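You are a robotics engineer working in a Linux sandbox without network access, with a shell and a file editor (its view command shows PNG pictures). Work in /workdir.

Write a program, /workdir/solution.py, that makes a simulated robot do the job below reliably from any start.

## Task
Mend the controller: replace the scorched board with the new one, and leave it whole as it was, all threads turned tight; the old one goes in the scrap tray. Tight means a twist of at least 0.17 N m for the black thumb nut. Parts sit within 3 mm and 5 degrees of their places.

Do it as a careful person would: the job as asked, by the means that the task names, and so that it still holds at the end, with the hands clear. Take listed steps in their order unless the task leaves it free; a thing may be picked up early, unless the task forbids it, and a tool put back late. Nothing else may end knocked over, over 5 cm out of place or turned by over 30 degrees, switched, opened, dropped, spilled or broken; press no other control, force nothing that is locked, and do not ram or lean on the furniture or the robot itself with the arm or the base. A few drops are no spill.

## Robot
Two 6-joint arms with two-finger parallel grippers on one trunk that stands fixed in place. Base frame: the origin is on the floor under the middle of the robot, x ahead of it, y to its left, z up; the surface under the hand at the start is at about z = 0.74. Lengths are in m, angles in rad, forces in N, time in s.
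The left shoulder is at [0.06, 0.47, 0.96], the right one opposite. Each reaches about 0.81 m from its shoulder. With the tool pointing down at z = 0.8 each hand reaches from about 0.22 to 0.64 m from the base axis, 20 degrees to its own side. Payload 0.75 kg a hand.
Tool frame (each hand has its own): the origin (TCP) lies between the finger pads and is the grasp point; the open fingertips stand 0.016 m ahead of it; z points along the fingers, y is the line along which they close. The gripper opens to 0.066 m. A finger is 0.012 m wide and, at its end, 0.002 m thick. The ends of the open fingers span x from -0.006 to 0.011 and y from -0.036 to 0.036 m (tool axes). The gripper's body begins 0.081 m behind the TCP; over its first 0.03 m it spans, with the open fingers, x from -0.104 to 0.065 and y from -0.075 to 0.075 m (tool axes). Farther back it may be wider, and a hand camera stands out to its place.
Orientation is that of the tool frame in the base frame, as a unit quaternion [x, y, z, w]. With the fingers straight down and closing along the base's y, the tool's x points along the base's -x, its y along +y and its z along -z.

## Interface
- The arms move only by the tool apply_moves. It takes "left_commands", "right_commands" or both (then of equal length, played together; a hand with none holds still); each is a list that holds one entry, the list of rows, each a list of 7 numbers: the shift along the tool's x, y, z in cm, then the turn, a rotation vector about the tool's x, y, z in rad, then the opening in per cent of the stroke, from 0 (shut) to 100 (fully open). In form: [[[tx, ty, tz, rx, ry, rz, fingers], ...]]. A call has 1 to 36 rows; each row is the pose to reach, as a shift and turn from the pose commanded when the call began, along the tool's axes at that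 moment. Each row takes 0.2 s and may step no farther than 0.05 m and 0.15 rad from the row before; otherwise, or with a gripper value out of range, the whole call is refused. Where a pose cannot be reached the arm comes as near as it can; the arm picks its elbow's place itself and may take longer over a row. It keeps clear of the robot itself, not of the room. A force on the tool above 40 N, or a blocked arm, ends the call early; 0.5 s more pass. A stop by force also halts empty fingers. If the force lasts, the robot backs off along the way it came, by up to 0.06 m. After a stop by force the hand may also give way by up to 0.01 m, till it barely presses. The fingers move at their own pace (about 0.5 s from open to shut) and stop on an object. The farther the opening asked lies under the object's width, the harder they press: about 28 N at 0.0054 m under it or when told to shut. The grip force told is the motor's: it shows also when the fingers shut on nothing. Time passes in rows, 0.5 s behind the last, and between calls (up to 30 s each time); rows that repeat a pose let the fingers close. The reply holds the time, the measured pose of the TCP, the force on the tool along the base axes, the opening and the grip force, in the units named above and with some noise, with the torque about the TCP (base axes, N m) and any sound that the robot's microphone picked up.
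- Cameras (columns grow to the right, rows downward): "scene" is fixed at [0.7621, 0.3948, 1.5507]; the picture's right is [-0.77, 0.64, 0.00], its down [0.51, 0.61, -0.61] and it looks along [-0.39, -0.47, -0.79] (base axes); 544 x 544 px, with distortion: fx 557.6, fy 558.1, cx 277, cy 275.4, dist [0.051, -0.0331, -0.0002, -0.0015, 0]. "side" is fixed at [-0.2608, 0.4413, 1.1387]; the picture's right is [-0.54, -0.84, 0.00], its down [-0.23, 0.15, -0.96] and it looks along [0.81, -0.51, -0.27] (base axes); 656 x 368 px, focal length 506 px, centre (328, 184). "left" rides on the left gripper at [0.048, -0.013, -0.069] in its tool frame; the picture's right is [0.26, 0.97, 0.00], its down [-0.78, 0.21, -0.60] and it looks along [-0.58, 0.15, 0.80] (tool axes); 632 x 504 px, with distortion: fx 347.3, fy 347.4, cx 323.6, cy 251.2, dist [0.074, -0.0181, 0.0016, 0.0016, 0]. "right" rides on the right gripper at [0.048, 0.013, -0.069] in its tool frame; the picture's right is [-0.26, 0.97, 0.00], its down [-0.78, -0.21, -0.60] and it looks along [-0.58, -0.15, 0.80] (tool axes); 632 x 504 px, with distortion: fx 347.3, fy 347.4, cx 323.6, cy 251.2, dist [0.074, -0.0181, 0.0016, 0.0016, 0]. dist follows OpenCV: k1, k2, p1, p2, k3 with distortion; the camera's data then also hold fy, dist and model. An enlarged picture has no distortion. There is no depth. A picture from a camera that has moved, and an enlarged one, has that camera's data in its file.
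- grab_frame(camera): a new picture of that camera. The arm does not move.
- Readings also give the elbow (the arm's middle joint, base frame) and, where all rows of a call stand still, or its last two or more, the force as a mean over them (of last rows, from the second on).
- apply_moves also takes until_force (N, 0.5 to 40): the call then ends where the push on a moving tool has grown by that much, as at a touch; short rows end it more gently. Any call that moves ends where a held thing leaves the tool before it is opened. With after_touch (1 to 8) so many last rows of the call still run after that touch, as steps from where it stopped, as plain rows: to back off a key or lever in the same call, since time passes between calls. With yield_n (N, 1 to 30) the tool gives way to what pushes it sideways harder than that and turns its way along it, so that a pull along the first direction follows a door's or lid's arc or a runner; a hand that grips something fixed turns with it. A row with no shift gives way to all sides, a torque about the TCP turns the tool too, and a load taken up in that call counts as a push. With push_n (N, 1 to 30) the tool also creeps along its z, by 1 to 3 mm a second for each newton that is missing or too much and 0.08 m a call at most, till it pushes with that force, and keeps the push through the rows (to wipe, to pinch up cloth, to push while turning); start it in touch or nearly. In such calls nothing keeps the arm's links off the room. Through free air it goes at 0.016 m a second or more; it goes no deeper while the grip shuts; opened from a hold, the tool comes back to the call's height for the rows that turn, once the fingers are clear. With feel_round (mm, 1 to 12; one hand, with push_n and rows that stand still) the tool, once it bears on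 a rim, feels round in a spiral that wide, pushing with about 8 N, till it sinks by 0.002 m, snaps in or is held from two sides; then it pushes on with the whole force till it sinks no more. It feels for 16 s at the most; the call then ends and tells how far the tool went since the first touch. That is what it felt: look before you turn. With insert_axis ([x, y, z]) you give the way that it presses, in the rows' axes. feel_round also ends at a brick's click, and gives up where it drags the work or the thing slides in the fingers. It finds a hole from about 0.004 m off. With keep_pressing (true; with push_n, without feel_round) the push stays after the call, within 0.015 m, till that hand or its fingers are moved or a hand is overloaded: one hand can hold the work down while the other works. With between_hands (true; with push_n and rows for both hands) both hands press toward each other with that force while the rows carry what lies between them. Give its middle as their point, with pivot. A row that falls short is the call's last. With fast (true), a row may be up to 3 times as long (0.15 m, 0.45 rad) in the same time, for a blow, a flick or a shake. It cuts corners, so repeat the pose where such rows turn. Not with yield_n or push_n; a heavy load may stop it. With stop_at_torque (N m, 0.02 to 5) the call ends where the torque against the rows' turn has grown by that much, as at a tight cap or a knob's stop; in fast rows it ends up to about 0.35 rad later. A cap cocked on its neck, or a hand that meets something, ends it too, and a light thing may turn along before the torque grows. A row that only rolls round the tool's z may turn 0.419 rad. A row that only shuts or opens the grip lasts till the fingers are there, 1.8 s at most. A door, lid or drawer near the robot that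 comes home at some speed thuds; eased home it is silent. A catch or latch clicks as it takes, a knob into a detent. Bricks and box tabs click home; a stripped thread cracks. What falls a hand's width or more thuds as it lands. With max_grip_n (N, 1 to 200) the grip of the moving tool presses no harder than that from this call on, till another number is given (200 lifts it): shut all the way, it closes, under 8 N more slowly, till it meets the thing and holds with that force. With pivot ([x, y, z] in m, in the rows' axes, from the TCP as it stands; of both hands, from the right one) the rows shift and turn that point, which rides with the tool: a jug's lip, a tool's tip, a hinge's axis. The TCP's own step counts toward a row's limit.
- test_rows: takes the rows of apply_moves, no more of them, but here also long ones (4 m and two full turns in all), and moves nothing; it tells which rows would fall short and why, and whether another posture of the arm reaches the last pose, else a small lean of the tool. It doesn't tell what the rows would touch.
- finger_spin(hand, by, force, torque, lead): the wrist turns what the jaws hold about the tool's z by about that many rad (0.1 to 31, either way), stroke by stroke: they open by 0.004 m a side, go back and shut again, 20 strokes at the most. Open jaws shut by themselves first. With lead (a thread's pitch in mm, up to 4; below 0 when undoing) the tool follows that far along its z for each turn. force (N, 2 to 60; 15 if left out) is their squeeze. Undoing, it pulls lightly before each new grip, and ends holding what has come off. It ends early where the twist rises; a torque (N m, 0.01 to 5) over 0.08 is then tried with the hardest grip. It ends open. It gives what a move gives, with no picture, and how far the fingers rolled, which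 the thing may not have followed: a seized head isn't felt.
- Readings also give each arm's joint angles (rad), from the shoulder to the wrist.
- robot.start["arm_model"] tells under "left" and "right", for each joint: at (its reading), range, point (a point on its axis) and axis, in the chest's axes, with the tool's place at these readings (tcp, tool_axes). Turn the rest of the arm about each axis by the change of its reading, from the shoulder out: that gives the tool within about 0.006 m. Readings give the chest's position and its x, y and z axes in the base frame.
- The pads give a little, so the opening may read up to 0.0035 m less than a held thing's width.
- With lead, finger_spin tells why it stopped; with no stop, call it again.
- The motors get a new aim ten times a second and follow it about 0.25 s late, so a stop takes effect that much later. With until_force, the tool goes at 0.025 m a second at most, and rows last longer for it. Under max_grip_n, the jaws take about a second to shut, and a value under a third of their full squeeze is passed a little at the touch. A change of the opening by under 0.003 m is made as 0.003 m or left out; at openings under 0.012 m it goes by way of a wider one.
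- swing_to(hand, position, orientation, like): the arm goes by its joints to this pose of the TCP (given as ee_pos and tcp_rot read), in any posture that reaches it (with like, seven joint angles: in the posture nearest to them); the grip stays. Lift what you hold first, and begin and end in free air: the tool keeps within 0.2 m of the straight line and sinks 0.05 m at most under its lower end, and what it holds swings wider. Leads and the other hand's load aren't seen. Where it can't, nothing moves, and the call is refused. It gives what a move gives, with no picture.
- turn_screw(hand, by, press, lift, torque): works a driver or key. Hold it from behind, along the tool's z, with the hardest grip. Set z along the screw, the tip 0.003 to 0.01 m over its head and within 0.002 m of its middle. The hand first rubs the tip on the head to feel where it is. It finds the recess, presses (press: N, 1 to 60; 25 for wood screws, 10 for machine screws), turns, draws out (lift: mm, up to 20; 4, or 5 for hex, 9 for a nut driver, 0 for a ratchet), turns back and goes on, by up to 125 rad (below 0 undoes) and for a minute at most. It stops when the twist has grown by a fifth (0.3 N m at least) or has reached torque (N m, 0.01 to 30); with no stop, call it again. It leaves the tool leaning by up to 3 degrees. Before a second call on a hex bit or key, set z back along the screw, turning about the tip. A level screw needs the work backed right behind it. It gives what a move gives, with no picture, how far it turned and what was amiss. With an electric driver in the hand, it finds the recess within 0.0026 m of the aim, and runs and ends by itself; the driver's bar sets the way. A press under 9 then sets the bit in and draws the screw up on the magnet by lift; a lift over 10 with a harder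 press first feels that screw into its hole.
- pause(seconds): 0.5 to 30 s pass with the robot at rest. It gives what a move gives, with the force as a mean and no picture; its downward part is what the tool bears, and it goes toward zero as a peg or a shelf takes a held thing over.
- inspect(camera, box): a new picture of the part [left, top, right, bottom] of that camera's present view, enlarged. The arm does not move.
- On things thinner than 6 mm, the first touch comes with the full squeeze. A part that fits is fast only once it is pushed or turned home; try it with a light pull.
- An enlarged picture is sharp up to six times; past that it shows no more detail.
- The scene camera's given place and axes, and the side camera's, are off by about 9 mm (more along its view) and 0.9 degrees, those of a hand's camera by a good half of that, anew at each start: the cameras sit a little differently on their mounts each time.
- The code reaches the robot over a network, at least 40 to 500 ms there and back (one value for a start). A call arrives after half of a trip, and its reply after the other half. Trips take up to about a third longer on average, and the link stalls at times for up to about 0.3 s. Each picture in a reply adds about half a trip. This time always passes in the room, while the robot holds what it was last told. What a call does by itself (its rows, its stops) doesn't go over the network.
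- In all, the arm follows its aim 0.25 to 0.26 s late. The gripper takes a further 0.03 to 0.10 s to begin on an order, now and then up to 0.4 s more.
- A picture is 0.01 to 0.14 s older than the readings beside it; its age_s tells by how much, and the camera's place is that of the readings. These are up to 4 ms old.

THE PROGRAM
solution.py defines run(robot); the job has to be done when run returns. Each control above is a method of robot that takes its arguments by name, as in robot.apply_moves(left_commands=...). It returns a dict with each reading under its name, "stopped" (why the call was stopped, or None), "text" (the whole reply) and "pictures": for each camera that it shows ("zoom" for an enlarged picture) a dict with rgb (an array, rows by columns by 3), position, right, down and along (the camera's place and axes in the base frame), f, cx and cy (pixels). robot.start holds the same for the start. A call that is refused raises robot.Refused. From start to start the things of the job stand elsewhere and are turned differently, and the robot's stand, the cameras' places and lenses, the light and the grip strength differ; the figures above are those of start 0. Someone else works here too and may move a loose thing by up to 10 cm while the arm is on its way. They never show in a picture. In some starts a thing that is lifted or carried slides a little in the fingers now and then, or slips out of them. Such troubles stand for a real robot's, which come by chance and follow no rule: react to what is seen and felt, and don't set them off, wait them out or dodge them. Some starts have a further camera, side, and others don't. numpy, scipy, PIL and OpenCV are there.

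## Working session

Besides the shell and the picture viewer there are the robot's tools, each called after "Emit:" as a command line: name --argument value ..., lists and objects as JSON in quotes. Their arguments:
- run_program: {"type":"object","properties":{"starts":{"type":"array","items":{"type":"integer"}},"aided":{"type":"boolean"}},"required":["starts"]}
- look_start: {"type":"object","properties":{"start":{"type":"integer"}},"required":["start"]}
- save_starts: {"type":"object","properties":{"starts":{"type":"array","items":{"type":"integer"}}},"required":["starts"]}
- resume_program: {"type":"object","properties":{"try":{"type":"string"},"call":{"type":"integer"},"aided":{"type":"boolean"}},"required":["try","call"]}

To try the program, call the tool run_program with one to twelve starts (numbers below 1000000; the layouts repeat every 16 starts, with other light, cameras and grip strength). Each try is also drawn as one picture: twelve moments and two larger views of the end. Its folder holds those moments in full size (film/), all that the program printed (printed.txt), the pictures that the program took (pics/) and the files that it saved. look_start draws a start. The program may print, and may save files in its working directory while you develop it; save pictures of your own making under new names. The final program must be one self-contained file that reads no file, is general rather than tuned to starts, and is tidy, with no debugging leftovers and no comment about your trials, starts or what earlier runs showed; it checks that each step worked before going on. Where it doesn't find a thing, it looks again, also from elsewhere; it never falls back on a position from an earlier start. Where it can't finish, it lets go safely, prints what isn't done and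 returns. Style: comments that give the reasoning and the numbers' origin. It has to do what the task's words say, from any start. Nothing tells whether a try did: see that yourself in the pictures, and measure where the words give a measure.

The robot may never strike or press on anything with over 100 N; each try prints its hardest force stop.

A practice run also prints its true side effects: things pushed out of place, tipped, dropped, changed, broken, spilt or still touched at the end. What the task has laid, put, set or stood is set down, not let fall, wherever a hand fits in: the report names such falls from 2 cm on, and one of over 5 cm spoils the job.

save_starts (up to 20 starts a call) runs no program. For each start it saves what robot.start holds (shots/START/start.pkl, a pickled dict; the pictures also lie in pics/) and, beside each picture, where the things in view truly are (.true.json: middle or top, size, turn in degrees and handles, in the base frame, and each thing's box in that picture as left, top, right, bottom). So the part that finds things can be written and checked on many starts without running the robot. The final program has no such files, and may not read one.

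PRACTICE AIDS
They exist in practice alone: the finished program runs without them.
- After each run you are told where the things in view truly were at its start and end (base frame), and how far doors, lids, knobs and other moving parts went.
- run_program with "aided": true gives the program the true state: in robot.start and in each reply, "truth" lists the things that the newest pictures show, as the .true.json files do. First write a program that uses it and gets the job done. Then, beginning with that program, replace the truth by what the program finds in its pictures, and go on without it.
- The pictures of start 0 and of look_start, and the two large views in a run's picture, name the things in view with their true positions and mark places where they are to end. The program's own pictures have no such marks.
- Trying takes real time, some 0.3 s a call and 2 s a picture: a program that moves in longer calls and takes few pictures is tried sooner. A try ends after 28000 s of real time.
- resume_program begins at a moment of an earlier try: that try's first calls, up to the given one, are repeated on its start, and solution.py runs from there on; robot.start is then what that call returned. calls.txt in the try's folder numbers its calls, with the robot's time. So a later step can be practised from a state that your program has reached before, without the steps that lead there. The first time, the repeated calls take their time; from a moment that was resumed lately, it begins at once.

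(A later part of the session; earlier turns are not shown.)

```bash
cd /workdir; cat src/f_cell.py src/g_hands.py
```

```text
def on_bench(place):
    x, y, yaw = place
    return flat(x, y, BENCH, yaw)


class Thing:
    """A loose thing: its model, the colours to find it by, and its place on the bench."""

    def __init__(self, name, estimate, shape, marks, size, least, roughness=1.0):
        self.name, self.estimate = name, estimate
        self.shape, self.marks = shape, marks
        self.size = np.array(size) * MM     # half length, half width, height
        self.least = least                  # edge points that a search has to confirm
        self.roughness = roughness          # how much worse than usual its model is
        self.weight = 0.0                   # N; left out where the arm doesn't notice it
        self.stands = False

    @property
    def pose(self):
        return on_bench(self.estimate[self.name])

    def put(self, at, doubt):
        self.estimate.set(self.name, [at[0, 3], at[1, 3], yaw_of(at)], [doubt, doubt, 8 * doubt])
        self.stands = True

    def stirred(self, by):
        self.estimate.loosen(self.name, [by, by, 10 * by])

    def block(self, margin=0.0):
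        x, y, top = self.size + margin
        return np.array([(-x, -y, 0), (x, y, top)])


def block_points(low, high, step=0.02):
    """Points on the faces of a block."""
    axes = [np.linspace(a, b, int((b - a) / step) + 2) for a, b in zip(low, high)]
    grid = np.stack(np.meshgrid(*axes), -1).reshape(-1, 3)
    return grid[np.any((grid == low) | (grid == high), axis=1)]


class Hand(Arm):
    """An arm with its camera, and what it holds."""

    def __init__(self, robot, name, estimate):
        super().__init__(robot, name, estimate)
        # The joints are degrees off, but so that the fingertips are only "some millimetres" off.
        estimate.set(name, np.zeros(9), np.r_[np.array([1.6, 1.6, 1.6, 2.8, 2.8, 2.2]) * DEG, [3 * MM] * 3])
        usual = hand_down((0.38, 0.1 * self.side, BENCH + 0.12))
        angles = self.angles_for(usual)
        estimate.update([name], lambda error: self.pose_at(angles, error), usual, spread((0.006, 0.006, 0.004), 1))
        self.mount = inv(self.read) @ Picture(robot.start["pictures"][name]).told
        self.eye = inv(self.mount)          # the tool's pose in the camera
        self.last_look = self.angles
        self.hold(None, None)
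        # Rail, small camera, large camera, motor and wrist, in mm and the tool's axes.
        camera = -13 * self.side
        self.body = np.vstack([block_points(*block) for block in MM * np.array([
            [(-34, -75, -110), (34, 75, -81)], [(34, camera - 14, -92), (68, camera + 14, -60)],
            [(-116, -33, -160), (-45, 33, -92)], [(-45, -28, -150), (28, 28, -110)],
            [(-28, -28, -215), (28, 28, -150)]])])

    def hold(self, thing, grasp):
        """Notes what the fingers have taken, and its pose in the tool."""
        self.held, self.grasp, self.first_grasp = thing, grasp, grasp
        self.load = thing.weight if thing else 0.0
        if thing:
            thing.stands = False

    def finger_points(self, opening):
        half = opening / 2 / MM
        return np.vstack([block_points(*block) for block in MM * np.array([
            [(-8, -half - 9, -4), (13, half + 9, 16)], [(-17, -half - 21, -29), (18, half + 21, -4)],
            [(-24, -half - 27, -81), (24, half + 27, -29)]])])

    def photo(self):
        """A picture, with the readings it was taken at and the solids that block its view."""
        picture = Picture(self.robot.grab_frame(camera=self.name)["pictures"][self.name])
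        for _ in range(2):
            self.angles = self.refined(self.angles, picture.told @ inv(self.mount))
        picture.hand, picture.angles = self, self.angles
        picture.fingers = Shape().join(finger_shape(self.width), self.eye).solids
        # The arm's errors change with its posture, so what is known of them fades as it moves.
        way = min(np.abs(self.angles - self.last_look).max(), 1.5)
        self.estimate.loosen(self.name, np.r_[[(0.02 + 0.1 * way) * DEG] * 6, [(0.2 + 0.5 * way) * MM] * 3])
        self.last_look = self.angles
        return picture

    def find_fingers(self):
        """The camera sits some millimetres off its told place; the fingers' outline shows where."""
        picture = self.photo()
        shape, told, fits = finger_shape(self.width), inv(self.mount), []
        shape.solids = []
        for nearer in np.arange(-18, 19, 3) * MM:
            guess = pose(EZ * nearer) @ told
            shift = Trace(picture, shape, guess).slide(60, 3)[1] / picture.f * 0.085
            fits.append(Fit(picture, shape, told, spread(0.01, 0.005), begin=pose((*shift, 0)) @ guess,
                            reach=10))
        best = max(fits, key=lambda fit: fit.merit)
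        if best.share > 0.8:
            self.eye = best.seen
        return best.share > 0.8

    def camera(self, angles, error=None):
        return self.pose_at(angles, error) @ inv(self.eye)

    def check_grasp(self, picture=None):
        """Measures how the held thing lies in the fingers, where it may have slid."""
        picture = picture or self.photo()
        # Flat jaws fix a thing across them; along them it may shift and swivel.
        to_thing = inv(self.first_grasp)
        turn = np.kron(np.eye(2), to_thing[:3, :3])
        turn[:3, 3:] = np.cross(to_thing[:3, 3], to_thing[:3, :3].T).T
        doubt = turn @ spread(np.array([2.5, 0.7, 2.5]) * MM, np.array([0.015, 0.06, 0.015])) @ turn.T
        shape = self.held.shape
        fit = Fit(picture, shape, self.eye @ self.first_grasp, doubt, picture.fingers, begin=self.eye @ self.grasp)
        if fit.share < 0.7:
            guesses = [self.eye @ pose((0, 0, 0.01 + slid), rot(EY * swivel)) @ pose((0, 0, -0.01)) @ self.grasp
                       for slid in (-0.003, 0, 0.003, 0.006) for swivel in np.arange(-20, 21, 5) * DEG]
            other = seek(picture, shape, guesses, 0.006, doubt, picture.fingers)
            fit = other if other and other.merit > fit.merit else fit
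        print('  grasp', self.held.name, '%.2f/%d' % (fit.share, fit.count), tw(inv(self.eye) @ fit.seen @ inv(self.first_grasp)), 'w', self.width); shot(picture, fit, 'grasp')  #dbg
        if fit.share < 0.45:
            raise Upset(f"the {self.held.name} isn't seen in the fingers")
        self.grasp = inv(self.eye) @ fit.seen


STAND_FRONT = 0.185     # the robot's own stand overhangs the bench up to here


class Chart:
    """Which part of the bench is bare, and how high things stand on the rest."""

    CELL = 0.004
    X, Y = np.arange(0.0, 0.9, CELL), np.arange(-0.7, 0.7, CELL)

    def __init__(self):
        x, y = np.meshgrid(self.X, self.Y, indexing="ij")
        self.places = np.dstack([x, y, np.full(x.shape, BENCH)])
        self.plain, self.rough = np.zeros(x.shape, bool), np.zeros(x.shape, bool)
        self.bare, self.unknown = np.zeros(x.shape, bool), np.full(x.shape, 0.28, np.float32)

    def cells(self, points):
        index = np.round((points[:, :2] - (self.X[0], self.Y[0])) / self.CELL).astype(int)
        return tuple(np.clip(index, 0, np.array(self.bare.shape) - 1).T)

    def footprint(self, thing, margin, at=None):
        (x0, y0, _), (x1, y1, _) = thing.block(margin)
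        corners = carry(thing.pose if at is None else at, [(x0, y0, 0), (x1, y0, 0), (x1, y1, 0), (x0, y1, 0)])
        outline = np.array(self.cells(corners)[::-1], np.int32).T
        return cv2.fillConvexPoly(np.zeros(self.bare.shape, np.uint8), outline, 1) > 0

    def depth_in(self, area):
        return cv2.distanceTransform(area.astype(np.uint8), cv2.DIST_L2, 5) * self.CELL

    def add(self, picture, things):
        """Notes where a picture shows smooth grey, and where it shows anything else."""
        view = inv(picture.hand.camera(picture.angles))
        known = Shape()
        for thing in things:
            known.solids.append(half_spaces(carry(view @ thing.pose, block_points(*thing.block(0.008), 1))))
        # The fingers are bulkier near the camera than their model, so follow their dark.
        fingers = blind_spots(picture, picture.fingers) > 0.5
        _, blobs = cv2.connectedComponents((fingers | (picture.colours["dark"] > 0.5)).astype(np.uint8))
        blind = cv2.dilate(np.isin(blobs, np.unique(blobs[fingers])).astype(np.uint8), np.ones((13, 13)))
        blind = (blind > 0) | (blind_spots(picture, known.solids) > 0)
        # Lines, such as the bench's edge, stand out against the grain; soft shadows don't.
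        level = np.log(picture.tones[..., 0] + 10)
        lines = np.abs(cv2.GaussianBlur(level, (0, 0), 1.2) - cv2.GaussianBlur(level, (0, 0), 2.5))
        grey = picture.colours["grey"] > 0.5
        odd = ~grey | (lines > max(0.008, 7 * np.median(lines[grey & ~blind])))
        points = carry(view, self.places)
        pixels = picture.project(points)
        shown = picture.holds(pixels, 6) & (points[..., 2] > 0.05) & (np.linalg.norm(points, axis=2) < 0.6)
        shown &= picture.sample(pixels, blind.astype(np.float32)) == 0
        odd = picture.sample(pixels, cv2.dilate(odd.astype(np.float32), np.ones((3, 3)))) > 0.5
        self.plain |= shown & ~odd
        self.rough |= shown & odd
        # The floor and the leaflet are grey too. Bench is only what joins the things' places
        # by a way 3 cm wide, with no line across it.
        feet = np.any([self.footprint(thing, 0.012) for thing in things], axis=0)
        near = np.any([self.footprint(thing, 0.025) for thing in things], axis=0)
        self.plain |= near
        self.rough &= ~feet
        ground = self.plain & ~self.rough
        _, parts = cv2.connectedComponents((self.depth_in(ground) > 0.015).astype(np.uint8))
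        core = np.isin(parts, np.unique(parts[feet])) & (parts > 0)
        # Widening it and narrowing it again fills specks of grain and slivers not seen.
        self.bare = self.depth_in(self.depth_in(~core) < 0.045) > 0.03
        self.bare &= (self.depth_in(~(self.bare & ground)) < 0.009) & (self.places[..., 0] > STAND_FRONT)
        # Whatever else stands there is taken to rise as steeply as the leaflet, and as high.
        self.unknown = np.minimum(2 * self.depth_in(~self.bare), 0.28)

    def heights(self, things):
        result = self.unknown.copy()
        for thing in things:
            area = self.footprint(thing, 0.008)
            result[area] = np.maximum(result[area], thing.size[2])
        return result

    def room(self, heights, points, may_touch=False):
        """How far the lowest of the points is above what lies beneath it."""
        under = heights[self.cells(points)]
        room = points[:, 2] - BENCH - under
        return np.min(room[under > 0] if may_touch else room, initial=1.0)

    def has_room(self, thing, at, others, margin):
        """Whether a thing could stand there with a margin of bare bench all round."""
        return not self.heights(others)[self.footprint(thing, margin, at)].any()


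# ---------------------------------------------------------------------------
# Finding, fetching and setting down.
# ---------------------------------------------------------------------------

AMPLE = 0.03    # more reach or room to spare than this is of no further use


class Cell:
    """Both hands and the things on the bench."""

    def __init__(self, robot):
        self.robot, self.estimate, self.chart = robot, Estimate(), Chart()
        self.left, self.right = (Hand(robot, name, self.estimate) for name in ("left", "right"))
        self.things = []

    def new_thing(self, name, *model):
        self.things.append(Thing(name, self.estimate, *model))
        return self.things[-1]

    def standing(self, *but):
        return [thing for thing in self.things if thing.stands and thing not in but]

    def screens(self, picture, thing):
        hand, screens = picture.hand, Shape()
        if hand.held:
            screens.join(hand.held.shape, hand.eye @ hand.grasp, edges=False)
        for other in self.standing(thing):
            screens.join(other.shape, inv(hand.camera(picture.angles)) @ other.pose, edges=False)
        return picture.fingers + screens.solids

    def view_of(self, picture, thing):
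        """The unknowns that a thing's pose in a picture's camera depends on, and how."""
        def model(error, place):
            return inv(picture.hand.camera(picture.angles, error)) @ on_bench(place)
        return [picture.hand.name, thing.name], model

    def believe(self, picture, thing, fit):
        """Corrects a thing's place and the arm's errors by a fit."""
        # Fit again with next to no prior, so that the filter doesn't count its own guess twice.
        fit = Fit(picture, thing.shape, fit.seen, spread(0.005, 0.03), self.screens(picture, thing), reach=2)
        noise = (2 * fit.doubt + spread(0.2 * MM, 0.002)) * thing.roughness ** 2
        expected, doubt = self.estimate.expect(*self.view_of(picture, thing))
        miss = to_twist(inv(expected) @ fit.seen)
        odd = miss @ np.linalg.solve(doubt + noise, miss)
        print('  see', picture.hand.name[0], thing.name, '%.2f/%d' % (fit.share, fit.count), tw(inv(expected) @ fit.seen), 'chi %.0f' % odd); shot(picture, fit, thing.name)  #dbg
        if odd > 22:     # chance gives that once in a thousand looks: the thing has been moved
            self.estimate.loosen(thing.name, [norm(miss[:2]), norm(miss[:2]), abs(miss[5])])
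        self.estimate.update(*self.view_of(picture, thing), fit.seen, noise)
        return fit

    def sight(self, picture, thing):
        """Fits a thing near where it is expected. Gives the fit, or None."""
        guess, doubt = self.estimate.expect(*self.view_of(picture, thing))
        doubt = doubt + spread(0.5 * MM, 0.003)
        screens = self.screens(picture, thing)
        for _ in range(2):
            sigma = np.sqrt(np.diag(doubt))
            # A fit finds its way from 3 per cent off in distance and 2 degrees off in yaw.
            guesses = [pose(guess[:3, 3] * farther) @ guess @ flat(0, 0, 0, turn)
                       for farther in ladder(2.5 * sigma[:3].max() / norm(guess[:3, 3]), 0.05)
                       for turn in ladder(2.5 * sigma[5] * (thing.size[0] > 0.02), 0.06)]
            fit = seek(picture, thing.shape, guesses, 3 * sigma[:3].max() + 0.002, doubt, screens)
            if fit and fit.share > 0.55 and fit.count > thing.least / 4:
                return fit
            doubt = doubt + spread(np.array([5, 5, 1]) * MM, np.array([0.005, 0.005, 0.06]))
        print('  MISS', picture.hand.name[0], thing.name, fit and '%.2f/%d' % (fit.share, fit.count)); shot(picture, fit, 'MISS')  #dbg
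        return None

    def look(self, picture, thing):
        fit = self.sight(picture, thing)
        return fit and self.believe(picture, thing, fit)

    def search(self, picture, thing, radius):
        """The best fit of a thing within a radius of its last place, or None."""
        camera, last = picture.hand.camera(picture.angles), thing.pose
        places = self.chart.places[::2 if thing.size[0] > 0.02 else 1, ::2].reshape(-1, 3)
        places = places[(np.linalg.norm(places - last[:3, 3], axis=1) < radius) & (places[:, 0] > 0.15)]
        places = places[picture.holds(picture.project(carry(inv(camera), places)))]
        yaws = yaw_of(last) + np.arange(-90, 90, 10) * DEG
        screens, fits = self.screens(picture, thing), []
        for found in scan(picture, camera, thing.marks, places, yaws, screens) if len(places) else ():
            guess = inv(camera) @ found
            guesses = [pose(guess[:3, 3] * farther) @ guess @ flat(0, 0, 0, turn)
                       for farther in ladder(0.1, 0.05) for turn in ladder(0.07, 0.07)]
            fits.append(seek(picture, thing.shape, guesses, 0.015, spread(0.012, 0.05), screens, keep=2))
        fits = [fit for fit in fits if fit and fit.share > 0.6 and fit.count > thing.least]
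        return max(fits, key=lambda fit: fit.merit, default=None)

    def adopt(self, fit, thing):
        thing.put(fit.picture.hand.camera(fit.picture.angles) @ fit.seen, 0.03)
        return self.believe(fit.picture, thing, fit)

    def spot(self, picture, thing):
        """Looks for a thing at its place, and else as far round as someone may have moved it."""
        fit = self.look(picture, thing)
        if not fit:
            fit = self.search(picture, thing, 0.16)
            return fit and self.adopt(fit, thing)
        return fit

    def find(self, hand, thing, distance=0.22):
        """Looks at a thing from above; if it isn't seen, from higher up and from round about."""
        last = thing.pose[:3, 3] + EZ * thing.size[2] / 2
        for shift in ((0, 0), (0, 0), (0.08, 0), (-0.06, 0), (0, 0.1), (0, -0.1)):
            self.travel(hand, self.viewpoint(hand, last + (*shift, 0), distance), None if hand.held else STROKE)
            fit = self.spot(hand.photo(), thing)
            if fit:
                return fit
            distance = 0.33
        raise Upset(f"the {thing.name} isn't found")

    def viewpoint(self, hand, point, distance):
        """A pose from which the point shows in the upper third of the picture, above the fingers."""
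        ahead = carry(inv(hand.eye), unit((0, -0.33, 1)) * distance)
        way = point - hand.chain.shoulder
        poses = [(0.02 * abs(lean) + 0.004 * abs(turn), hand_down(point, heading + turn, lean) @ pose(-ahead))
                 for heading in [np.arctan2(way[1], way[0]) / 2] for lean in (0, 0.25, 0.5)
                 for turn in (0, -0.5, 0.5, -1.1, 1.1)]
        heights = self.chart.heights(self.standing())
        return max(poses, key=lambda item: self.comfort(hand, item[1], heights, STROKE) - item[0])[1]

    def room(self, hand, at, heights, opening):
        """How far a hand at that pose, with what it holds, is above the things and the bench."""
        tips = hand.finger_points(opening)
        if hand.held:
            tips = np.vstack([tips, carry(hand.grasp, block_points(*hand.held.block()))])
        return min(self.chart.room(heights, carry(at, hand.body)),
                   self.chart.room(heights, carry(at, tips), may_touch=True))

    def comfort(self, hand, at, heights, opening):
        ease = hand.ease(at)
        return ease if ease < 0 else min(ease, self.room(hand, at, heights, opening), AMPLE)

    def choose(self, hand, place, goals, opening, but, heights=None):
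        """Of poses (each with a cost, in m) in the frame `place`, the most comfortable one."""
        heights = self.chart.heights(self.standing(*but)) if heights is None else heights
        best, choice = -1.0, goals[0][1]
        for cost, goal in sorted(goals, key=lambda item: item[0]):
            if AMPLE - cost > best:
                worth = self.comfort(hand, place @ goal, heights, opening)
                worth = worth - cost if worth > 0.005 else worth - 0.1
                if worth > best:
                    best, choice = worth, goal
        return best, choice

    def travel(self, hand, target, opening=None, within=0.008):
        """Goes to a pose, and on the way rises as high as it takes to pass over everything."""
        heights = self.chart.heights(self.standing())
        wide = max(hand.width, opening or 0)
        way = [hand.pose] + [hand.pose_at(angles) for angles in hand.path(target, 0.015)]
        needs = np.array([at[2, 3] + 0.015 - self.room(hand, at, heights, wide) for at in way])
        if np.any(needs > np.array([at[2, 3] for at in way]) + 0.005) and norm(gap(way[0], target)[:2]) > 0.01:
            level = min(needs.max(), BENCH + 0.24)
            for stop in (way[0], target):
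                if level > stop[2, 3] + 0.004:
                    hand.move(raised(stop, level - stop[2, 3]), 0.004, tries=2)
        hand.move(target, within, opening)

    def withdraw(self, hand):
        """Takes a hand aside, out of the other one's way."""
        self.travel(hand, hand_down((0.3, 0.34 * hand.side, BENCH + 0.25)), within=0.03)

    def track(self, hand, thing):
        """A look from where the hand is. What it holds is checked in the same picture."""
        picture = hand.photo()
        if hand.held:
            hand.check_grasp(picture)
        fit = self.spot(picture, thing)
        if not fit:
            raise Upset(f"the {thing.name} isn't where it was")
        return fit

    def close_in(self, hand, thing, goal, stages):
        """Brings what the hand holds over a pose in a thing's frame, or the empty hand up to it
        along its fingers. Each stage is a distance and how near the hand has to be there, going
        by a picture from that very spot."""
        def target(height):
            if hand.held:
                return raised(thing.pose @ goal, height) @ inv(hand.grasp)
            return thing.pose @ goal @ pose(-EZ * height)
        for number, (height, within) in enumerate(stages):
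            for _ in range(4):
                hand.move(target(height), within, tries=7)
                fit = self.track(hand, thing)
                miss = hand.miss(target(height))
                print('  stage %.3f miss %.1f' % (height, miss * 1e3), tw(gap(hand.pose, target(height))))  #dbg
                if miss > (0.012 if number else 0.03):
                    raise Upset(f"the {thing.name} has moved")
                if miss < 1.4 * within:
                    break
        return fit

    def reach_for(self, hand, thing, goals, opening, stages):
        """Brings the open hand to the best of some grasps in a thing's frame, and gives it."""
        worth, goal = self.choose(hand, thing.pose, goals, opening, [thing])
        if worth < -0.05:
            raise Upset(f"the {hand.name} hand can't get at the {thing.name}")
        self.travel(hand, thing.pose @ goal @ pose(-EZ * stages[0][0]), opening)
        self.close_in(hand, thing, goal, stages)
        return goal

    def clasp(self, hand, width, force=200):
        """Shuts the fingers on something that they should read that wide."""
        hand.grip(0, force)
        print('  clasp', hand.name[0], hand.width, hand.reply[hand.name + '_grasp_force'])  #dbg
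        if not width[0] < hand.width < width[1]:
            raise Upset(f"the {hand.name} hand's grip reads {hand.width / MM:.0f} mm")

    def touch_down(self, hand, place):
        """Lowers the held thing at a place until it is borne, which shows in the hand's stopping short."""
        for depth in (0.004, 0.008, 0.012):
            target = raised(place, -depth) @ inv(hand.grasp)
            hand.ease_to(target)
            print('  touch', depth, tw(gap(hand.pose, target)), hand.force)  #dbg
            if hand.pose[2, 3] - target[2, 3] > 0.0025:
                break

    def let_go(self, hand, opening, rise):
        hand.hold(None, None)
        hand.press(0)
        hand.grip(opening)
        hand.move(hand.pose @ pose(-EZ * rise))

    def set_down(self, hand, place, opening):
        """Stands the held thing on the bench, and makes sure that it stands."""
        thing = hand.held
        self.travel(hand, raised(place, 0.012) @ inv(hand.grasp))
        hand.check_grasp()
        hand.move(raised(place, 0.007) @ inv(hand.grasp), 0.002)
        self.touch_down(hand, place)
        # Its place is known by the hand, so it shares that arm's errors.
        thing.put(hand.pose @ hand.grasp, 0.03)
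        self.estimate.update([hand.name, thing.name], lambda error, at: inv(hand.pose_at(hand.angles, error)) @ on_bench(at),
                             hand.grasp, spread(0.002, 0.04))
        self.let_go(hand, opening, 0.05)
        self.track(hand, thing)
```

```bash
cd /workdir; cat src/b_vis.py src/c_models.py
```

```text
# ---------------------------------------------------------------------------
# Seeing: the edges of a part's model are laid onto the edges in a picture.
# ---------------------------------------------------------------------------

class Picture:
    """A picture freed of distortion, with the camera's pose as the robot tells it."""

    def __init__(self, data):
        self.f = np.array([data["f"], data.get("fy", data["f"])], float)
        self.c = np.array([data["cx"], data["cy"]], float)
        rgb = np.ascontiguousarray(data["rgb"], np.uint8)
        if np.any(data.get("dist", 0)):
            lens = np.array([[self.f[0], 0, self.c[0]], [0, self.f[1], self.c[1]], [0, 0, 1]])
            u, v = cv2.initUndistortRectifyMap(lens, np.array(data["dist"], float), None, lens,
                                               rgb.shape[1::-1], cv2.CV_32FC1)
            rows = np.flatnonzero(((v >= 0) & (v <= rgb.shape[0] - 1)).all(1))
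            columns = np.flatnonzero(((u >= 0) & (u <= rgb.shape[1] - 1)).all(0))
            filled = np.ix_(rows, columns)
            rgb = cv2.remap(rgb, u[filled], v[filled], cv2.INTER_CUBIC,
                            borderMode=cv2.BORDER_REPLICATE)
            self.c -= columns[0], rows[0]
        self.rgb = rgb
        self.size = np.array(rgb.shape[1::-1])
        u, _, v = np.linalg.svd(np.array([data["right"], data["down"], data["along"]], float).T)
        self.told = pose(data["position"], u @ v)
        # Brightness and two colour differences. The colours count double, since the pale
        # green hood differs from the grey bench in little else.
        r, g, b = np.moveaxis(rgb.astype(np.float32), 2, 0)
        level = 180 / max(np.percentile(g, 75), 60)
        grey = cv2.GaussianBlur((r + 2 * g + b) / 4, (0, 0), 0.7)
        tints = [cv2.GaussianBlur(t, (0, 0), 1.2) for t in (2 * g - r - b, r - b)]
        self.tones = (np.dstack([grey, *tints]) * level).astype(np.float32)
        self.answers = {}

    def project(self, points):
        """Pixels of points given in the camera's axes."""
        return points[..., :2] / np.maximum(points[..., 2:], 1e-3) * self.f + self.c

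    def rays(self, pixels):
        pixels = np.asarray(pixels, float)
        return np.concatenate([(pixels - self.c) / self.f, np.ones(pixels.shape[:-1] + (1,))], -1)

    def holds(self, pixels, margin=3):
        return np.all((pixels >= margin) & (pixels <= self.size - 1 - margin), axis=-1)

    def sample(self, pixels, image=None):
        image = self.tones if image is None else image
        where = np.ascontiguousarray(pixels, np.float32).reshape(len(pixels), -1, 2)
        values = cv2.remap(image, where, None, cv2.INTER_LINEAR, borderMode=cv2.BORDER_REPLICATE)
        return values.reshape(pixels.shape[:-1] + image.shape[2:])

    def edge_maps(self, cell):
        """Coarse maps, one for each of 16 directions, of how well a step runs that way.

        Maps 0 to 15 want it lighter ahead, 16 to 23 take either sign. The mean over the
        directions is taken off, so that clutter such as print earns nothing.
        """
        if cell not in self.answers:
            smooth = cv2.GaussianBlur(self.tones, (0, 0), 0.3 * cell)
            dx, dy = (cv2.Sobel(smooth, cv2.CV_32F, *way) / 8 for way in ((1, 0), (0, 1)))
            whole = np.sum(dx ** 2 + dy ** 2, 2) + 1e-6
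            block = np.ones((cell + 1, cell + 1), np.uint8)
            signed, plain = [None] * 16, []
            for k in range(8):
                change = dx * np.float32(np.cos(k * np.pi / 8)) + dy * np.float32(np.sin(k * np.pi / 8))
                power = np.sum(change ** 2, 2)
                worth = (power / whole) ** 4 * power / (power + 2.5 ** 2)
                for slot, side in ((k, change[..., 0] > 0), (k + 8, change[..., 0] <= 0)):
                    signed[slot] = cv2.dilate(worth * side, block)[::cell, ::cell]
                plain.append(np.maximum(signed[k], signed[k + 8]))
            signed, plain = np.array(signed), np.array(plain)
            self.answers[cell] = np.concatenate([signed - signed.mean(0), plain - plain.mean(0)])
        return self.answers[cell]

    @cached_property
    def colours(self):
        """Maps from 0 to 1 of a few colours. Most of the lighter half of a picture is the
        grey bench, so that serves as the white balance."""
        rgb = cv2.GaussianBlur(self.rgb.astype(np.float32), (0, 0), 1.5) + 1
        rgb /= np.median(rgb[rgb[..., 1] >= 0.6 * np.percentile(rgb[..., 1], 90)], axis=0)
        r, g, b = np.moveaxis(rgb, 2, 0)
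        light = rgb.mean(2)
        green, yellow = (g - (r + b) / 2) / light, ((r + g) / 2 - b) / light
        tint = np.hypot(green, 0.5 * yellow)
        return {"dark": ramp(light, 0.7, 0.5) * ramp(tint, 0.25, 0.15),
                "sage": ramp(green, 0.02, 0.045) * ramp(tint, 0.22, 0.14) * ramp(light, 0.35, 0.5),
                "green": ramp((g - r) / light, 0.12, 0.25) * ramp(green, 0.1, 0.18),
                "yellow": ramp(yellow, 0.08, 0.2) * ramp((r - g) / light, -0.02, 0.02),
                "grey": ramp(tint, 0.055, 0.035) * ramp(light, 0.5, 0.65)}


def ramp(values, nothing, full):
    return np.clip((values - nothing) / (full - nothing), 0, 1)


def half_spaces(corners):
    return np.unique(ConvexHull(corners).equations.round(7), axis=0)


def hidden(solids, eye, points, slack=0.4 * MM):
    """Which points lie behind any of the convex solids, seen from the eye."""
    result = np.zeros(len(points), bool)
    way = points - eye
    for planes in solids:
        room = -(planes[:, :3] @ eye + planes[:, 3] + slack)
        rate = way @ planes[:, :3].T
        cross = room / np.where(np.abs(rate) < 1e-12, 1e-12, rate)
        enter = np.where(rate < 0, cross, 0).max(1)
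        leave = np.where(rate >= 0, cross, 1).min(1)
        result |= np.maximum(enter, 0) < np.minimum(leave, 1)
    return result


class Shape:
    """Points on the edges of a rigid part, and the solids that may hide them. Given in mm.

    A tone says whether a piece is darker (-1) or lighter (+1) than what lies behind it.
    """

    def __init__(self):
        self.rows, self.posts, self.solids = np.zeros((0, 15)), [], []

    def add(self, points, tangent, face, other_face, tone, weight, mark=False):
        """An edge between two faces, or (mark) the border of a patch on the first of them."""
        rows = np.empty((len(points), 15))
        rows[:, :3], rows[:, 3:6] = np.asarray(points) * MM, unit(tangent)
        rows[:, 6:9], rows[:, 9:12], rows[:, 12:] = face, other_face, (tone, weight, mark)
        self.rows = np.vstack([self.rows, rows])

    def line(self, a, b, face, other_face, tone=0, weight=1.0, step=3.0, mark=False, trim=1.0):
        a, b = np.array(a, float), np.array(b, float)
        length = norm(b - a)
        trim = min(trim / length, 0.3)
        count = max(2, int(length / step + 0.37))
        share = trim + (1 - 2 * trim) * (np.arange(count)[:, None] + 0.5) / count
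        self.add(a + share * (b - a), b - a, face, other_face, tone, weight, mark)

    def box(self, low, high, tone=0, weight=1.0, step=3.0, trim=1.0, skip=(), upright=1.0):
        """A block, without the edges of the faces in skip; upright weighs its upright edges."""
        ends = np.array([low, high], float)
        self.hull([(x, y, z) for x in ends[:, 0] for y in ends[:, 1] for z in ends[:, 2]])
        for k in np.flatnonzero(weight * np.array([1, 1, upright])):
            i, j = (k + 1) % 3, (k + 2) % 3
            for m in (0, 1):
                for n in (0, 1):
                    if "-+"[m] + "xyz"[i] not in skip and "-+"[n] + "xyz"[j] not in skip:
                        span = ends.copy()
                        span[:, i], span[:, j] = ends[m, i], ends[n, j]
                        self.line(*span, np.eye(3)[i] * (2 * m - 1), np.eye(3)[j] * (2 * n - 1),
                                  tone, weight * (upright if k == 2 else 1), step, trim=trim)

    def hull(self, corners):
        self.solids.append(half_spaces(np.array(corners, float) * MM))

    def ring(self, centre, radius, face=EZ, tone=0, weight=1.0, count=24, mark=False):
        """The rim of a round face, or (mark) a round patch."""
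        first = unit(np.cross(face, EX if abs(face[0]) < 0.9 else EY))
        angle = np.arange(count)[:, None] * 2 * np.pi / count
        out = np.cos(angle) * first + np.sin(angle) * np.cross(face, first)
        points = np.array(centre) + radius * out
        if weight:
            self.add(points, np.cross(face, out), face, out, tone, weight, mark)
        return points

    def post(self, x, y, radius, bottom, top, tone=0, weight=1.0, rims=(1, 1), step=2.0):
        """An upright cylinder; its outline depends on where it is seen from."""
        self.hull(np.vstack([self.ring((x, y, bottom), radius, -EZ, tone, weight * rims[0]),
                             self.ring((x, y, top), radius, EZ, tone, weight * rims[1])])[::2])
        count = max(2, int((top - bottom) / step + 0.37))
        heights = bottom + (top - bottom) * (np.arange(count) + 1) / (count + 1)
        if weight:
            self.posts += [(x * MM, y * MM, z * MM, radius * MM, tone, weight) for z in heights]

    def join(self, other, at=np.eye(4), edges=True):
        if edges:
            rows = other.rows.copy()
            rows[:, :3] = carry(at, rows[:, :3])
            for k in (3, 6, 9):
                rows[:, k:k + 3] = rows[:, k:k + 3] @ at[:3, :3].T
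            self.rows = np.vstack([self.rows, rows])
            self.posts += [(*carry(at, p[:3]), *p[3:]) for p in other.posts]
        self.solids += [planes @ inv(at) for planes in other.solids]
        return self

    def edges(self, eye):
        """Per point: place, tangent, the way out of the piece, tone, weight, facing the eye."""
        place, tangent, face, other = (self.rows[:, k:k + 3] for k in (0, 3, 6, 9))
        tone, weight, mark = self.rows[:, 12], self.rows[:, 13], self.rows[:, 14] > 0
        sight = unit(eye - place)
        first, second = np.sum(sight * face, 1), np.sum(sight * other, 1)
        facing = np.where(mark, first > 0.2, np.maximum(first, second) > 0.03)
        outline = mark | (np.minimum(first, second) < 0)
        # A crease beside a face seen edge-on would be mixed up with the outline next to it.
        facing &= outline | (np.minimum(first, second) > 0.1)
        out = np.where(mark[:, None], other, face + other)
        parts = [place, tangent, out, tone * outline, weight * np.where(outline, 1, 0.5), facing]
        if self.posts:
            posts = np.array(self.posts)
            way = (eye - posts[:, :3]) * (1, 1, 0)
            cos = np.minimum(posts[:, 3:4] / np.linalg.norm(way, axis=1, keepdims=True), 1)
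            for side in (-1, 1):
                out = cos * unit(way) + side * np.sqrt(1 - cos ** 2) * np.cross(EZ, unit(way))
                steep = np.abs(unit(eye - posts[:, :3])[:, 2]) < 0.97
                more = [posts[:, :3] + posts[:, 3:4] * out, np.tile(EZ, (len(posts), 1)), out,
                        posts[:, 4], posts[:, 5], steep]
                parts = [np.concatenate(pair) for pair in zip(parts, more)]
        return parts


class Trace:
    """The edge points of a shape that show in a picture, given the shape's pose in the camera."""

    def __init__(self, picture, shape, seen, screens=()):
        self.picture = picture
        eye = inv(seen)[:3, 3]
        place, tangent, out, tone, weight, keep = shape.edges(eye)
        points = carry(seen, place)
        keep = keep & (points[:, 2] > 0.02) & picture.holds(picture.project(points))
        keep[keep] = ~hidden(shape.solids, eye, place[keep])
        keep[keep] = ~hidden(screens, np.zeros(3), points[keep], -0.7 * MM)
        self.index = np.flatnonzero(keep)
        self.place, self.tone, self.weight = place[keep], tone[keep], weight[keep]
        self.pixels = picture.project(points[keep])
        self.along = unit(picture.project(carry(seen, self.place + tangent[keep] * 1e-4)) - self.pixels)
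        normal = self.along[:, ::-1] * (1, -1)
        outward = picture.project(carry(seen, self.place + out[keep] * 1e-4)) - self.pixels
        self.normal = normal * np.where(np.sum(normal * outward, 1) < 0, -1, 1)[:, None]

    def steps(self, reach):
        """The strength of the picture's step at each pixel across each edge point."""
        across = np.arange(-reach - 1.5, reach + 2)
        grid = (self.pixels[:, None, None] + across[:, None, None] * self.normal[:, None, None]
                + np.array([-2, 0, 2])[:, None] * self.along[:, None, None])
        change = np.diff(self.picture.sample(grid).mean(2), axis=1)
        size = np.linalg.norm(change, axis=2)
        return np.where(change[:, :, 0] * self.tone[:, None] > 0, 0, size)

    def match(self, reach):
        """How far across each point the likeliest edge lies (px), and how clear it is (0 to 1)."""
        size = self.steps(reach)
        middle = size[:, 1:-1]
        offset = np.arange(-reach, reach + 1)
        peak = (middle >= size[:, :-2]) & (middle > size[:, 2:])
        merit = peak * middle / (middle + 8) * np.exp(-(offset / reach) ** 2)
        best, row = merit.argmax(1), np.arange(len(size))
        a, b, c = size[row, best], size[row, best + 1], size[row, best + 2]
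        shift = offset[best] + np.clip(0.5 * (a - c) / np.minimum(a - 2 * b + c, -1e-6), -0.5, 0.5)
        return shift, (merit[row, best] > 0) * b ** 2 / (b ** 2 + 3.0 ** 2)

    def slide(self, reach, cell):
        """The shift in the picture, within reach pixels, that lays most points on edges."""
        maps = self.picture.edge_maps(cell)
        span = int(np.ceil(reach / cell))
        total = np.zeros((2 * span + 1, 2 * span + 1), np.float32)
        way = np.round(np.arctan2(self.normal[:, 1], self.normal[:, 0]) * 8 / np.pi).astype(int)
        slot = np.where(self.tone == 0, 16 + way % 8, (way + 8 * (self.tone > 0)) % 16)
        spots = np.round(self.pixels / cell).astype(int) - span
        for k, (u, v), weight in zip(slot, spots, self.weight):
            part = maps[k, max(v, 0):v + 2 * span + 1, max(u, 0):u + 2 * span + 1]
            total[max(-v, 0):, max(-u, 0):][:part.shape[0], :part.shape[1]] += weight * part
        v, u = np.unravel_index(total.argmax(), total.shape)
        return total[v, u], (np.array([u, v]) - span) * cell


def spread(shift, turn):
    """A pose's covariance from its spreads along and about the axes (one number, or three)."""
    return np.diag(np.r_[np.ones(3) * shift, np.ones(3) * turn] ** 2)


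class Fit:
    """A shape's pose in a picture's camera, refined on the edges.

    The guess counts as a measurement too, with the given covariance in the shape's own axes:
    that settles whatever the visible edges leave open.
    """

    def __init__(self, picture, shape, guess, doubt, screens=(), begin=None, reach=6):
        self.picture = picture
        self.seen = guess if begin is None else begin
        firmness = np.linalg.inv(doubt)
        self.count, self.share, self.doubt = 0, 0.0, doubt
        for width in [reach, reach, (reach + 3) // 2, 3, 3, 2, 2]:
            self.trace = trace = Trace(picture, shape, self.seen, screens)
            if len(trace.place) < 12:
                self.count, self.share = 0, 0.0
                break
            shift, clear = trace.match(width)
            rates = self.rates(trace)
            back = to_twist(inv(self.seen) @ guess)
            step = np.zeros(6)
            for scale in (0.6, 0.35, 0.25):
                # Neighbouring points share their errors, so each counts as good to 1 px only.
                weight = clear * trace.weight / (1 + ((shift - rates @ step) / (scale * width)) ** 2) ** 2
                self.doubt = np.linalg.inv(rates.T @ (rates * weight[:, None]) + firmness)
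                step = self.doubt @ (rates.T @ (weight * shift) + firmness @ back)
            self.seen = self.seen @ from_twist(step)
            self.hits = (np.abs(shift - rates @ step) < 0.9) & (clear > 0.3)
            self.count = int(self.hits.sum())
            self.share = float(np.average(self.hits, weights=trace.weight))

    def rates(self, trace):
        """Pixels across each edge point for each part of a twist of the shape."""
        points = carry(self.seen, trace.place)
        push = trace.normal * self.picture.f / points[:, 2:]
        push = np.c_[push, -np.sum(push * points[:, :2], 1) / points[:, 2]] @ self.seen[:3, :3]
        return np.c_[push, np.cross(trace.place, push)]

    @property
    def merit(self):
        return self.count * self.share


def ladder(reach, step):
    """Up to seven values, a step apart, that cover a reach either side of zero."""
    count = min(round(reach / step), 3)
    return np.arange(-count, count + 1) * step


def slid(picture, shape, guess, slack, doubt, screens):
    """A guess slid across the view, by slack (m) at most, to where its edges fit best, and a score."""
    trace = Trace(picture, shape, guess, screens)
    if len(trace.place) < 12:
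        return -np.inf, guess
    middle = trace.place.mean(0)
    reach = slack * picture.f[0] / carry(guess, middle)[2]
    score, shift = trace.slide(reach, 2 if reach < 40 else 3)
    # The covariance tells whether the part has more likely shifted or the camera swung.
    goal, twist = picture.project(carry(guess, middle)) + shift, np.zeros(6)
    for _ in range(2):
        spots = np.array([picture.project(carry(guess @ from_twist(twist + nudge), middle))
                          for nudge in np.vstack([np.zeros(6), 1e-5 * np.eye(6)])])
        rates = (spots[1:] - spots[0]).T / 1e-5
        twist = twist + doubt @ rates.T @ np.linalg.solve(rates @ doubt @ rates.T, goal - spots[0])
    return score / np.sqrt(trace.weight.sum()), guess @ from_twist(twist)


def seek(picture, shape, guesses, slack, doubt, screens=(), keep=3):
    """The best fit near any of the guesses, which may be off across the view by slack (m)."""
    found = [slid(picture, shape, guess, slack, doubt, screens) for guess in guesses]
    if slack > 0.01:
        # A part that has slid that far shows other faces, so the best few slide again.
        found.sort(key=lambda item: -item[0])
        found = [slid(picture, shape, guess, slack / 3, doubt, screens) for _, guess in found[:3 * keep]]
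    found.sort(key=lambda item: -item[0])
    return max((Fit(picture, shape, guess, doubt, screens) for _, guess in found[:keep]), key=lambda fit: fit.merit)


def blind_spots(picture, screens):
    """The pixels that the screens cover."""
    grid = np.stack(np.meshgrid(*(np.arange(2, size, 4) for size in picture.size)), -1)
    covered = hidden(screens, np.zeros(3), picture.rays(grid.reshape(-1, 2)), -1.5 * MM)
    return cv2.resize(covered.reshape(grid.shape[:2]).astype(np.float32), tuple(picture.size))


def scan(picture, camera, marks, places, yaws, screens=()):
    """The likeliest few of the given places and yaws for a thing that stands on the bench.

    Its marks are points (mm), listed under the colour that they should show. Each colour has
    to be there; a mark out of sight counts as half met.
    """
    blind, view = blind_spots(picture, screens), inv(camera)
    feet = carry(view, places).astype(np.float32)
    scores = np.ones((len(yaws), len(places)))
    for colour, points in marks.items():
        image = (picture.colours[colour] * (1 - blind) + 0.5 * blind).astype(np.float32)
        for row, yaw in enumerate(yaws):
            offsets = np.array(points) * MM @ (view[:3, :3] @ rot(EZ * yaw)).T
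            pixels = picture.project(feet[:, None] + offsets.astype(np.float32))
            scores[row] *= np.where(picture.holds(pixels), picture.sample(pixels, image), 0.5).mean(1)
    scores **= 1 / len(marks)
    found = []
    while len(found) < 4 and scores.max() > 0.6:
        row, column = np.unravel_index(scores.argmax(), scores.shape)
        found.append(flat(*places[column], yaws[row]))
        scores[np.ix_(np.abs(np.sin(yaws - yaws[row])) < 0.3,
                      np.linalg.norm(places - places[column], axis=1) < 0.025)] = 0
    return found


# ---------------------------------------------------------------------------
# The parts, in mm, as measured in enlarged pictures. Each stands on z = 0.
# The controller's x runs along it, and the boards' heat sinks face that way.
# ---------------------------------------------------------------------------

BENCH = 0.74
STUD_X, STUD_TOP = 63.0, 80.5
PLINTH, HOOD_HEIGHT, FAN_HEIGHT = 14.0, 60.0, 14.3
NUT_RADIUS, NUT_HEIGHT = 10.8, 14.0
SLOTS, SLOT_FLOOR, GUIDE_TOP = (-34.0, -2.0, 30.0), 15.6, 41.6
BOARD_HEIGHT, BOARD_FRONT, BOARD_BACK = 50.0, 9.0, -3.1


def at_mm(x, y, z):
    return pose(np.array([x, y, z]) * MM)


HOOD_SEAT = at_mm(0, 0, PLINTH)
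NUT_SEATS = [at_mm(side * STUD_X, 0, PLINTH + HOOD_HEIGHT) for side in (-1, 1)]
BOARD_SEATS = [at_mm(x, 0, SLOT_FLOOR) for x in SLOTS]
REST_SEAT = at_mm(0.4, 0, 7.8) @ pose(turn=rot(EY * 1.5 * DEG))


def finger_shape(width):
    """Both fingers in the tool's axes: wedges whose inner faces spread by 5.5 degrees."""
    shape = Shape()
    for side in (-1, 1):
        def section(back):
            inner = side * (width / MM / 2 + 0.0967 * back)
            outer = inner + side * (2.45 + 0.324 * back)
            far, near, z = -1.35 - 0.35 * back, 8.45 + 0.208 * back, 16 - back
            return [(far, inner, z), (near + 0.6, inner, z), (near, outer, z), (far, outer, z)]
        tip = section(0)
        shape.line(tip[0], tip[1], -side * EY, EZ, -1, step=1)
        shape.line(tip[0], section(62)[0], -side * EY, -EX, -1, step=2)
        shape.line(tip[2], section(36)[2], EX, side * EY, -1, step=1.5)
        shape.hull(tip + section(70))
    return shape


def nut_shape():
    shape = Shape()
    shape.post(0, 0, NUT_RADIUS, 5.65, NUT_HEIGHT - 0.4, -1, rims=(1, 0))
    shape.ring((0, 0, NUT_HEIGHT), NUT_RADIUS - 0.35, tone=-1, count=32)
    shape.ring((0, 0, NUT_HEIGHT), 3.19, tone=-1, count=12, mark=True)
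    return shape


def hood_shape():
    shape = Shape()
    shape.box((-76, -33, 0), (76, 33, HOOD_HEIGHT), trim=3, upright=0)
    shape.box((-20, -20, HOOD_HEIGHT), (20, 20, HOOD_HEIGHT + FAN_HEIGHT), -1, step=2, trim=3,
              upright=0)
    for side in (-1, 1):
        for slit in range(-6, 7):
            for way in (-1, 1):
                x = 8.1 * slit + 1.2 * way
                shape.line((x, 33 * side, 13), (x, 33 * side, 44.5), side * EY, way * EX, -1, 0.5,
                           step=8, mark=True)
    return shape


def loose_hood_shape():
    shape = hood_shape()
    for side in (-1, 1):
        shape.ring((side * STUD_X, 0, HOOD_HEIGHT), 3.0, tone=-1, count=16, mark=True)
    return shape


def shut_shape(nuts):
    """The controller under its hood; nuts gives the height (m) of the nut on each stud that has one."""
    shape = Shape().join(hood_shape(), HOOD_SEAT)
    shape.box((-76, -33, 0), (76, 33, PLINTH), trim=3, weight=0.3, skip=("+z",), upright=0)
    for stud, height in nuts.items():
        shape.join(nut_shape(), raised(NUT_SEATS[stud], height))
    return shape


def board_shape(sink=1):
    """A board on its edge, with the heat sink toward +x; sink is that one's tone."""
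    shape = Shape()
    shape.box((-0.8, -23, 0), (0.8, 23, BOARD_HEIGHT), step=2)
    shape.box((0.8, -15.1, 29.5), (2.8, 15.1, BOARD_HEIGHT), sink, step=2, skip=("-x", "+x"))
    for y in 4.78 * np.arange(-3, 4):
        shape.box((2.8, y - 0.76, 29.5), (BOARD_FRONT, y + 0.76, BOARD_HEIGHT), sink, 0.5,
                  skip=("-x", "-z"), trim=0.5)
    for y in (-10, 10):
        shape.box((BOARD_BACK, y - 4.9, 34.2), (-0.8, y + 4.9, 47.9), -1, 0.5, skip=("+x",))
    return shape


def open_shape(boards):
    """The open controller; boards gives the tone of the heat sink in each slot that is filled."""
    shape = Shape()
    shape.box((-75.7, -32.8, 0), (75.7, 32.8, 13.4), weight=0.3, trim=3, upright=0)
    shape.box((-55, -28.5, PLINTH), (55, 28.5, SLOT_FLOOR), -1, skip=("-z",), upright=0)
    for side in (-1, 1):
        shape.post(STUD_X * side, 0, 4.35, PLINTH, 71, rims=(1, 0))
        shape.post(STUD_X * side, 0, 2.5, 73, STUD_TOP, weight=0.5, rims=(0, 0))
    for slot, x in enumerate(SLOTS):
        shape.box((x - 4.4, -27.4, SLOT_FLOOR), (x + 4.4, 27.4, 24.6), -1, 0.5)
        for y in (-24.05, 24.05):
            shape.box((x - 3.5, y - 3.5, 24.6), (x + 3.5, y + 3.5, GUIDE_TOP), 1, step=1.5, trim=0.7)
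        if slot in boards:
            shape.join(board_shape(boards[slot]), BOARD_SEATS[slot])
    return shape


def rest_shape():
    shape = Shape()
    shape.box((-29.8, -34.85, 0), (29.8, 34.85, 7.2), -1, trim=2, upright=0.3)
    shape.box((-9.8, -29, 7.2), (9.8, 29, 21.4), -1, 0.5, skip=("-z",))
    return shape


def tray_shape():
    shape = Shape()
    shape.box((-75, -55, 1), (75, 55, 27), step=4, trim=12, upright=0)
    return shape


def mirrored(*points):
    return [(i * x, j * y, z) for x, y, z in points for i in (-1, 1) for j in (-1, 1)]


def hood_marks(foot):
    top = foot + HOOD_HEIGHT
    return {"dark": mirrored((17, 17, top + FAN_HEIGHT), (14, 5, top + FAN_HEIGHT), (5, 14, top + FAN_HEIGHT)),
            "sage": mirrored((38, 26, top), (70, 27, top), (42, 8, top))}


SHUT_MARKS = hood_marks(PLINTH)
OPEN_MARKS = {"green": mirrored((50, 24, 16), (50, 10, 16), (18, 8, 16)), "grey": mirrored((68, 25, 14)),
              "yellow": mirrored((STUD_X - 1, 2, 40), (STUD_X + 1, 2, 60))}
REST_MARKS = {"dark": mirrored((25, 30, 7), (25, 10, 7), (8, 31, 7)),
              "grey": mirrored((45, 20, 0), (20, 50, 0))}
TRAY_MARKS = {"yellow": mirrored((68, 48, 26), (68, 15, 26), (25, 48, 26), (25, 15, 4)),
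              "grey": mirrored((95, 30, 14), (45, 75, 14))}
NUT_MARKS = {"dark": mirrored((5, 5, 12)), "grey": mirrored((23, 10, 7), (10, 23, 7))}
```

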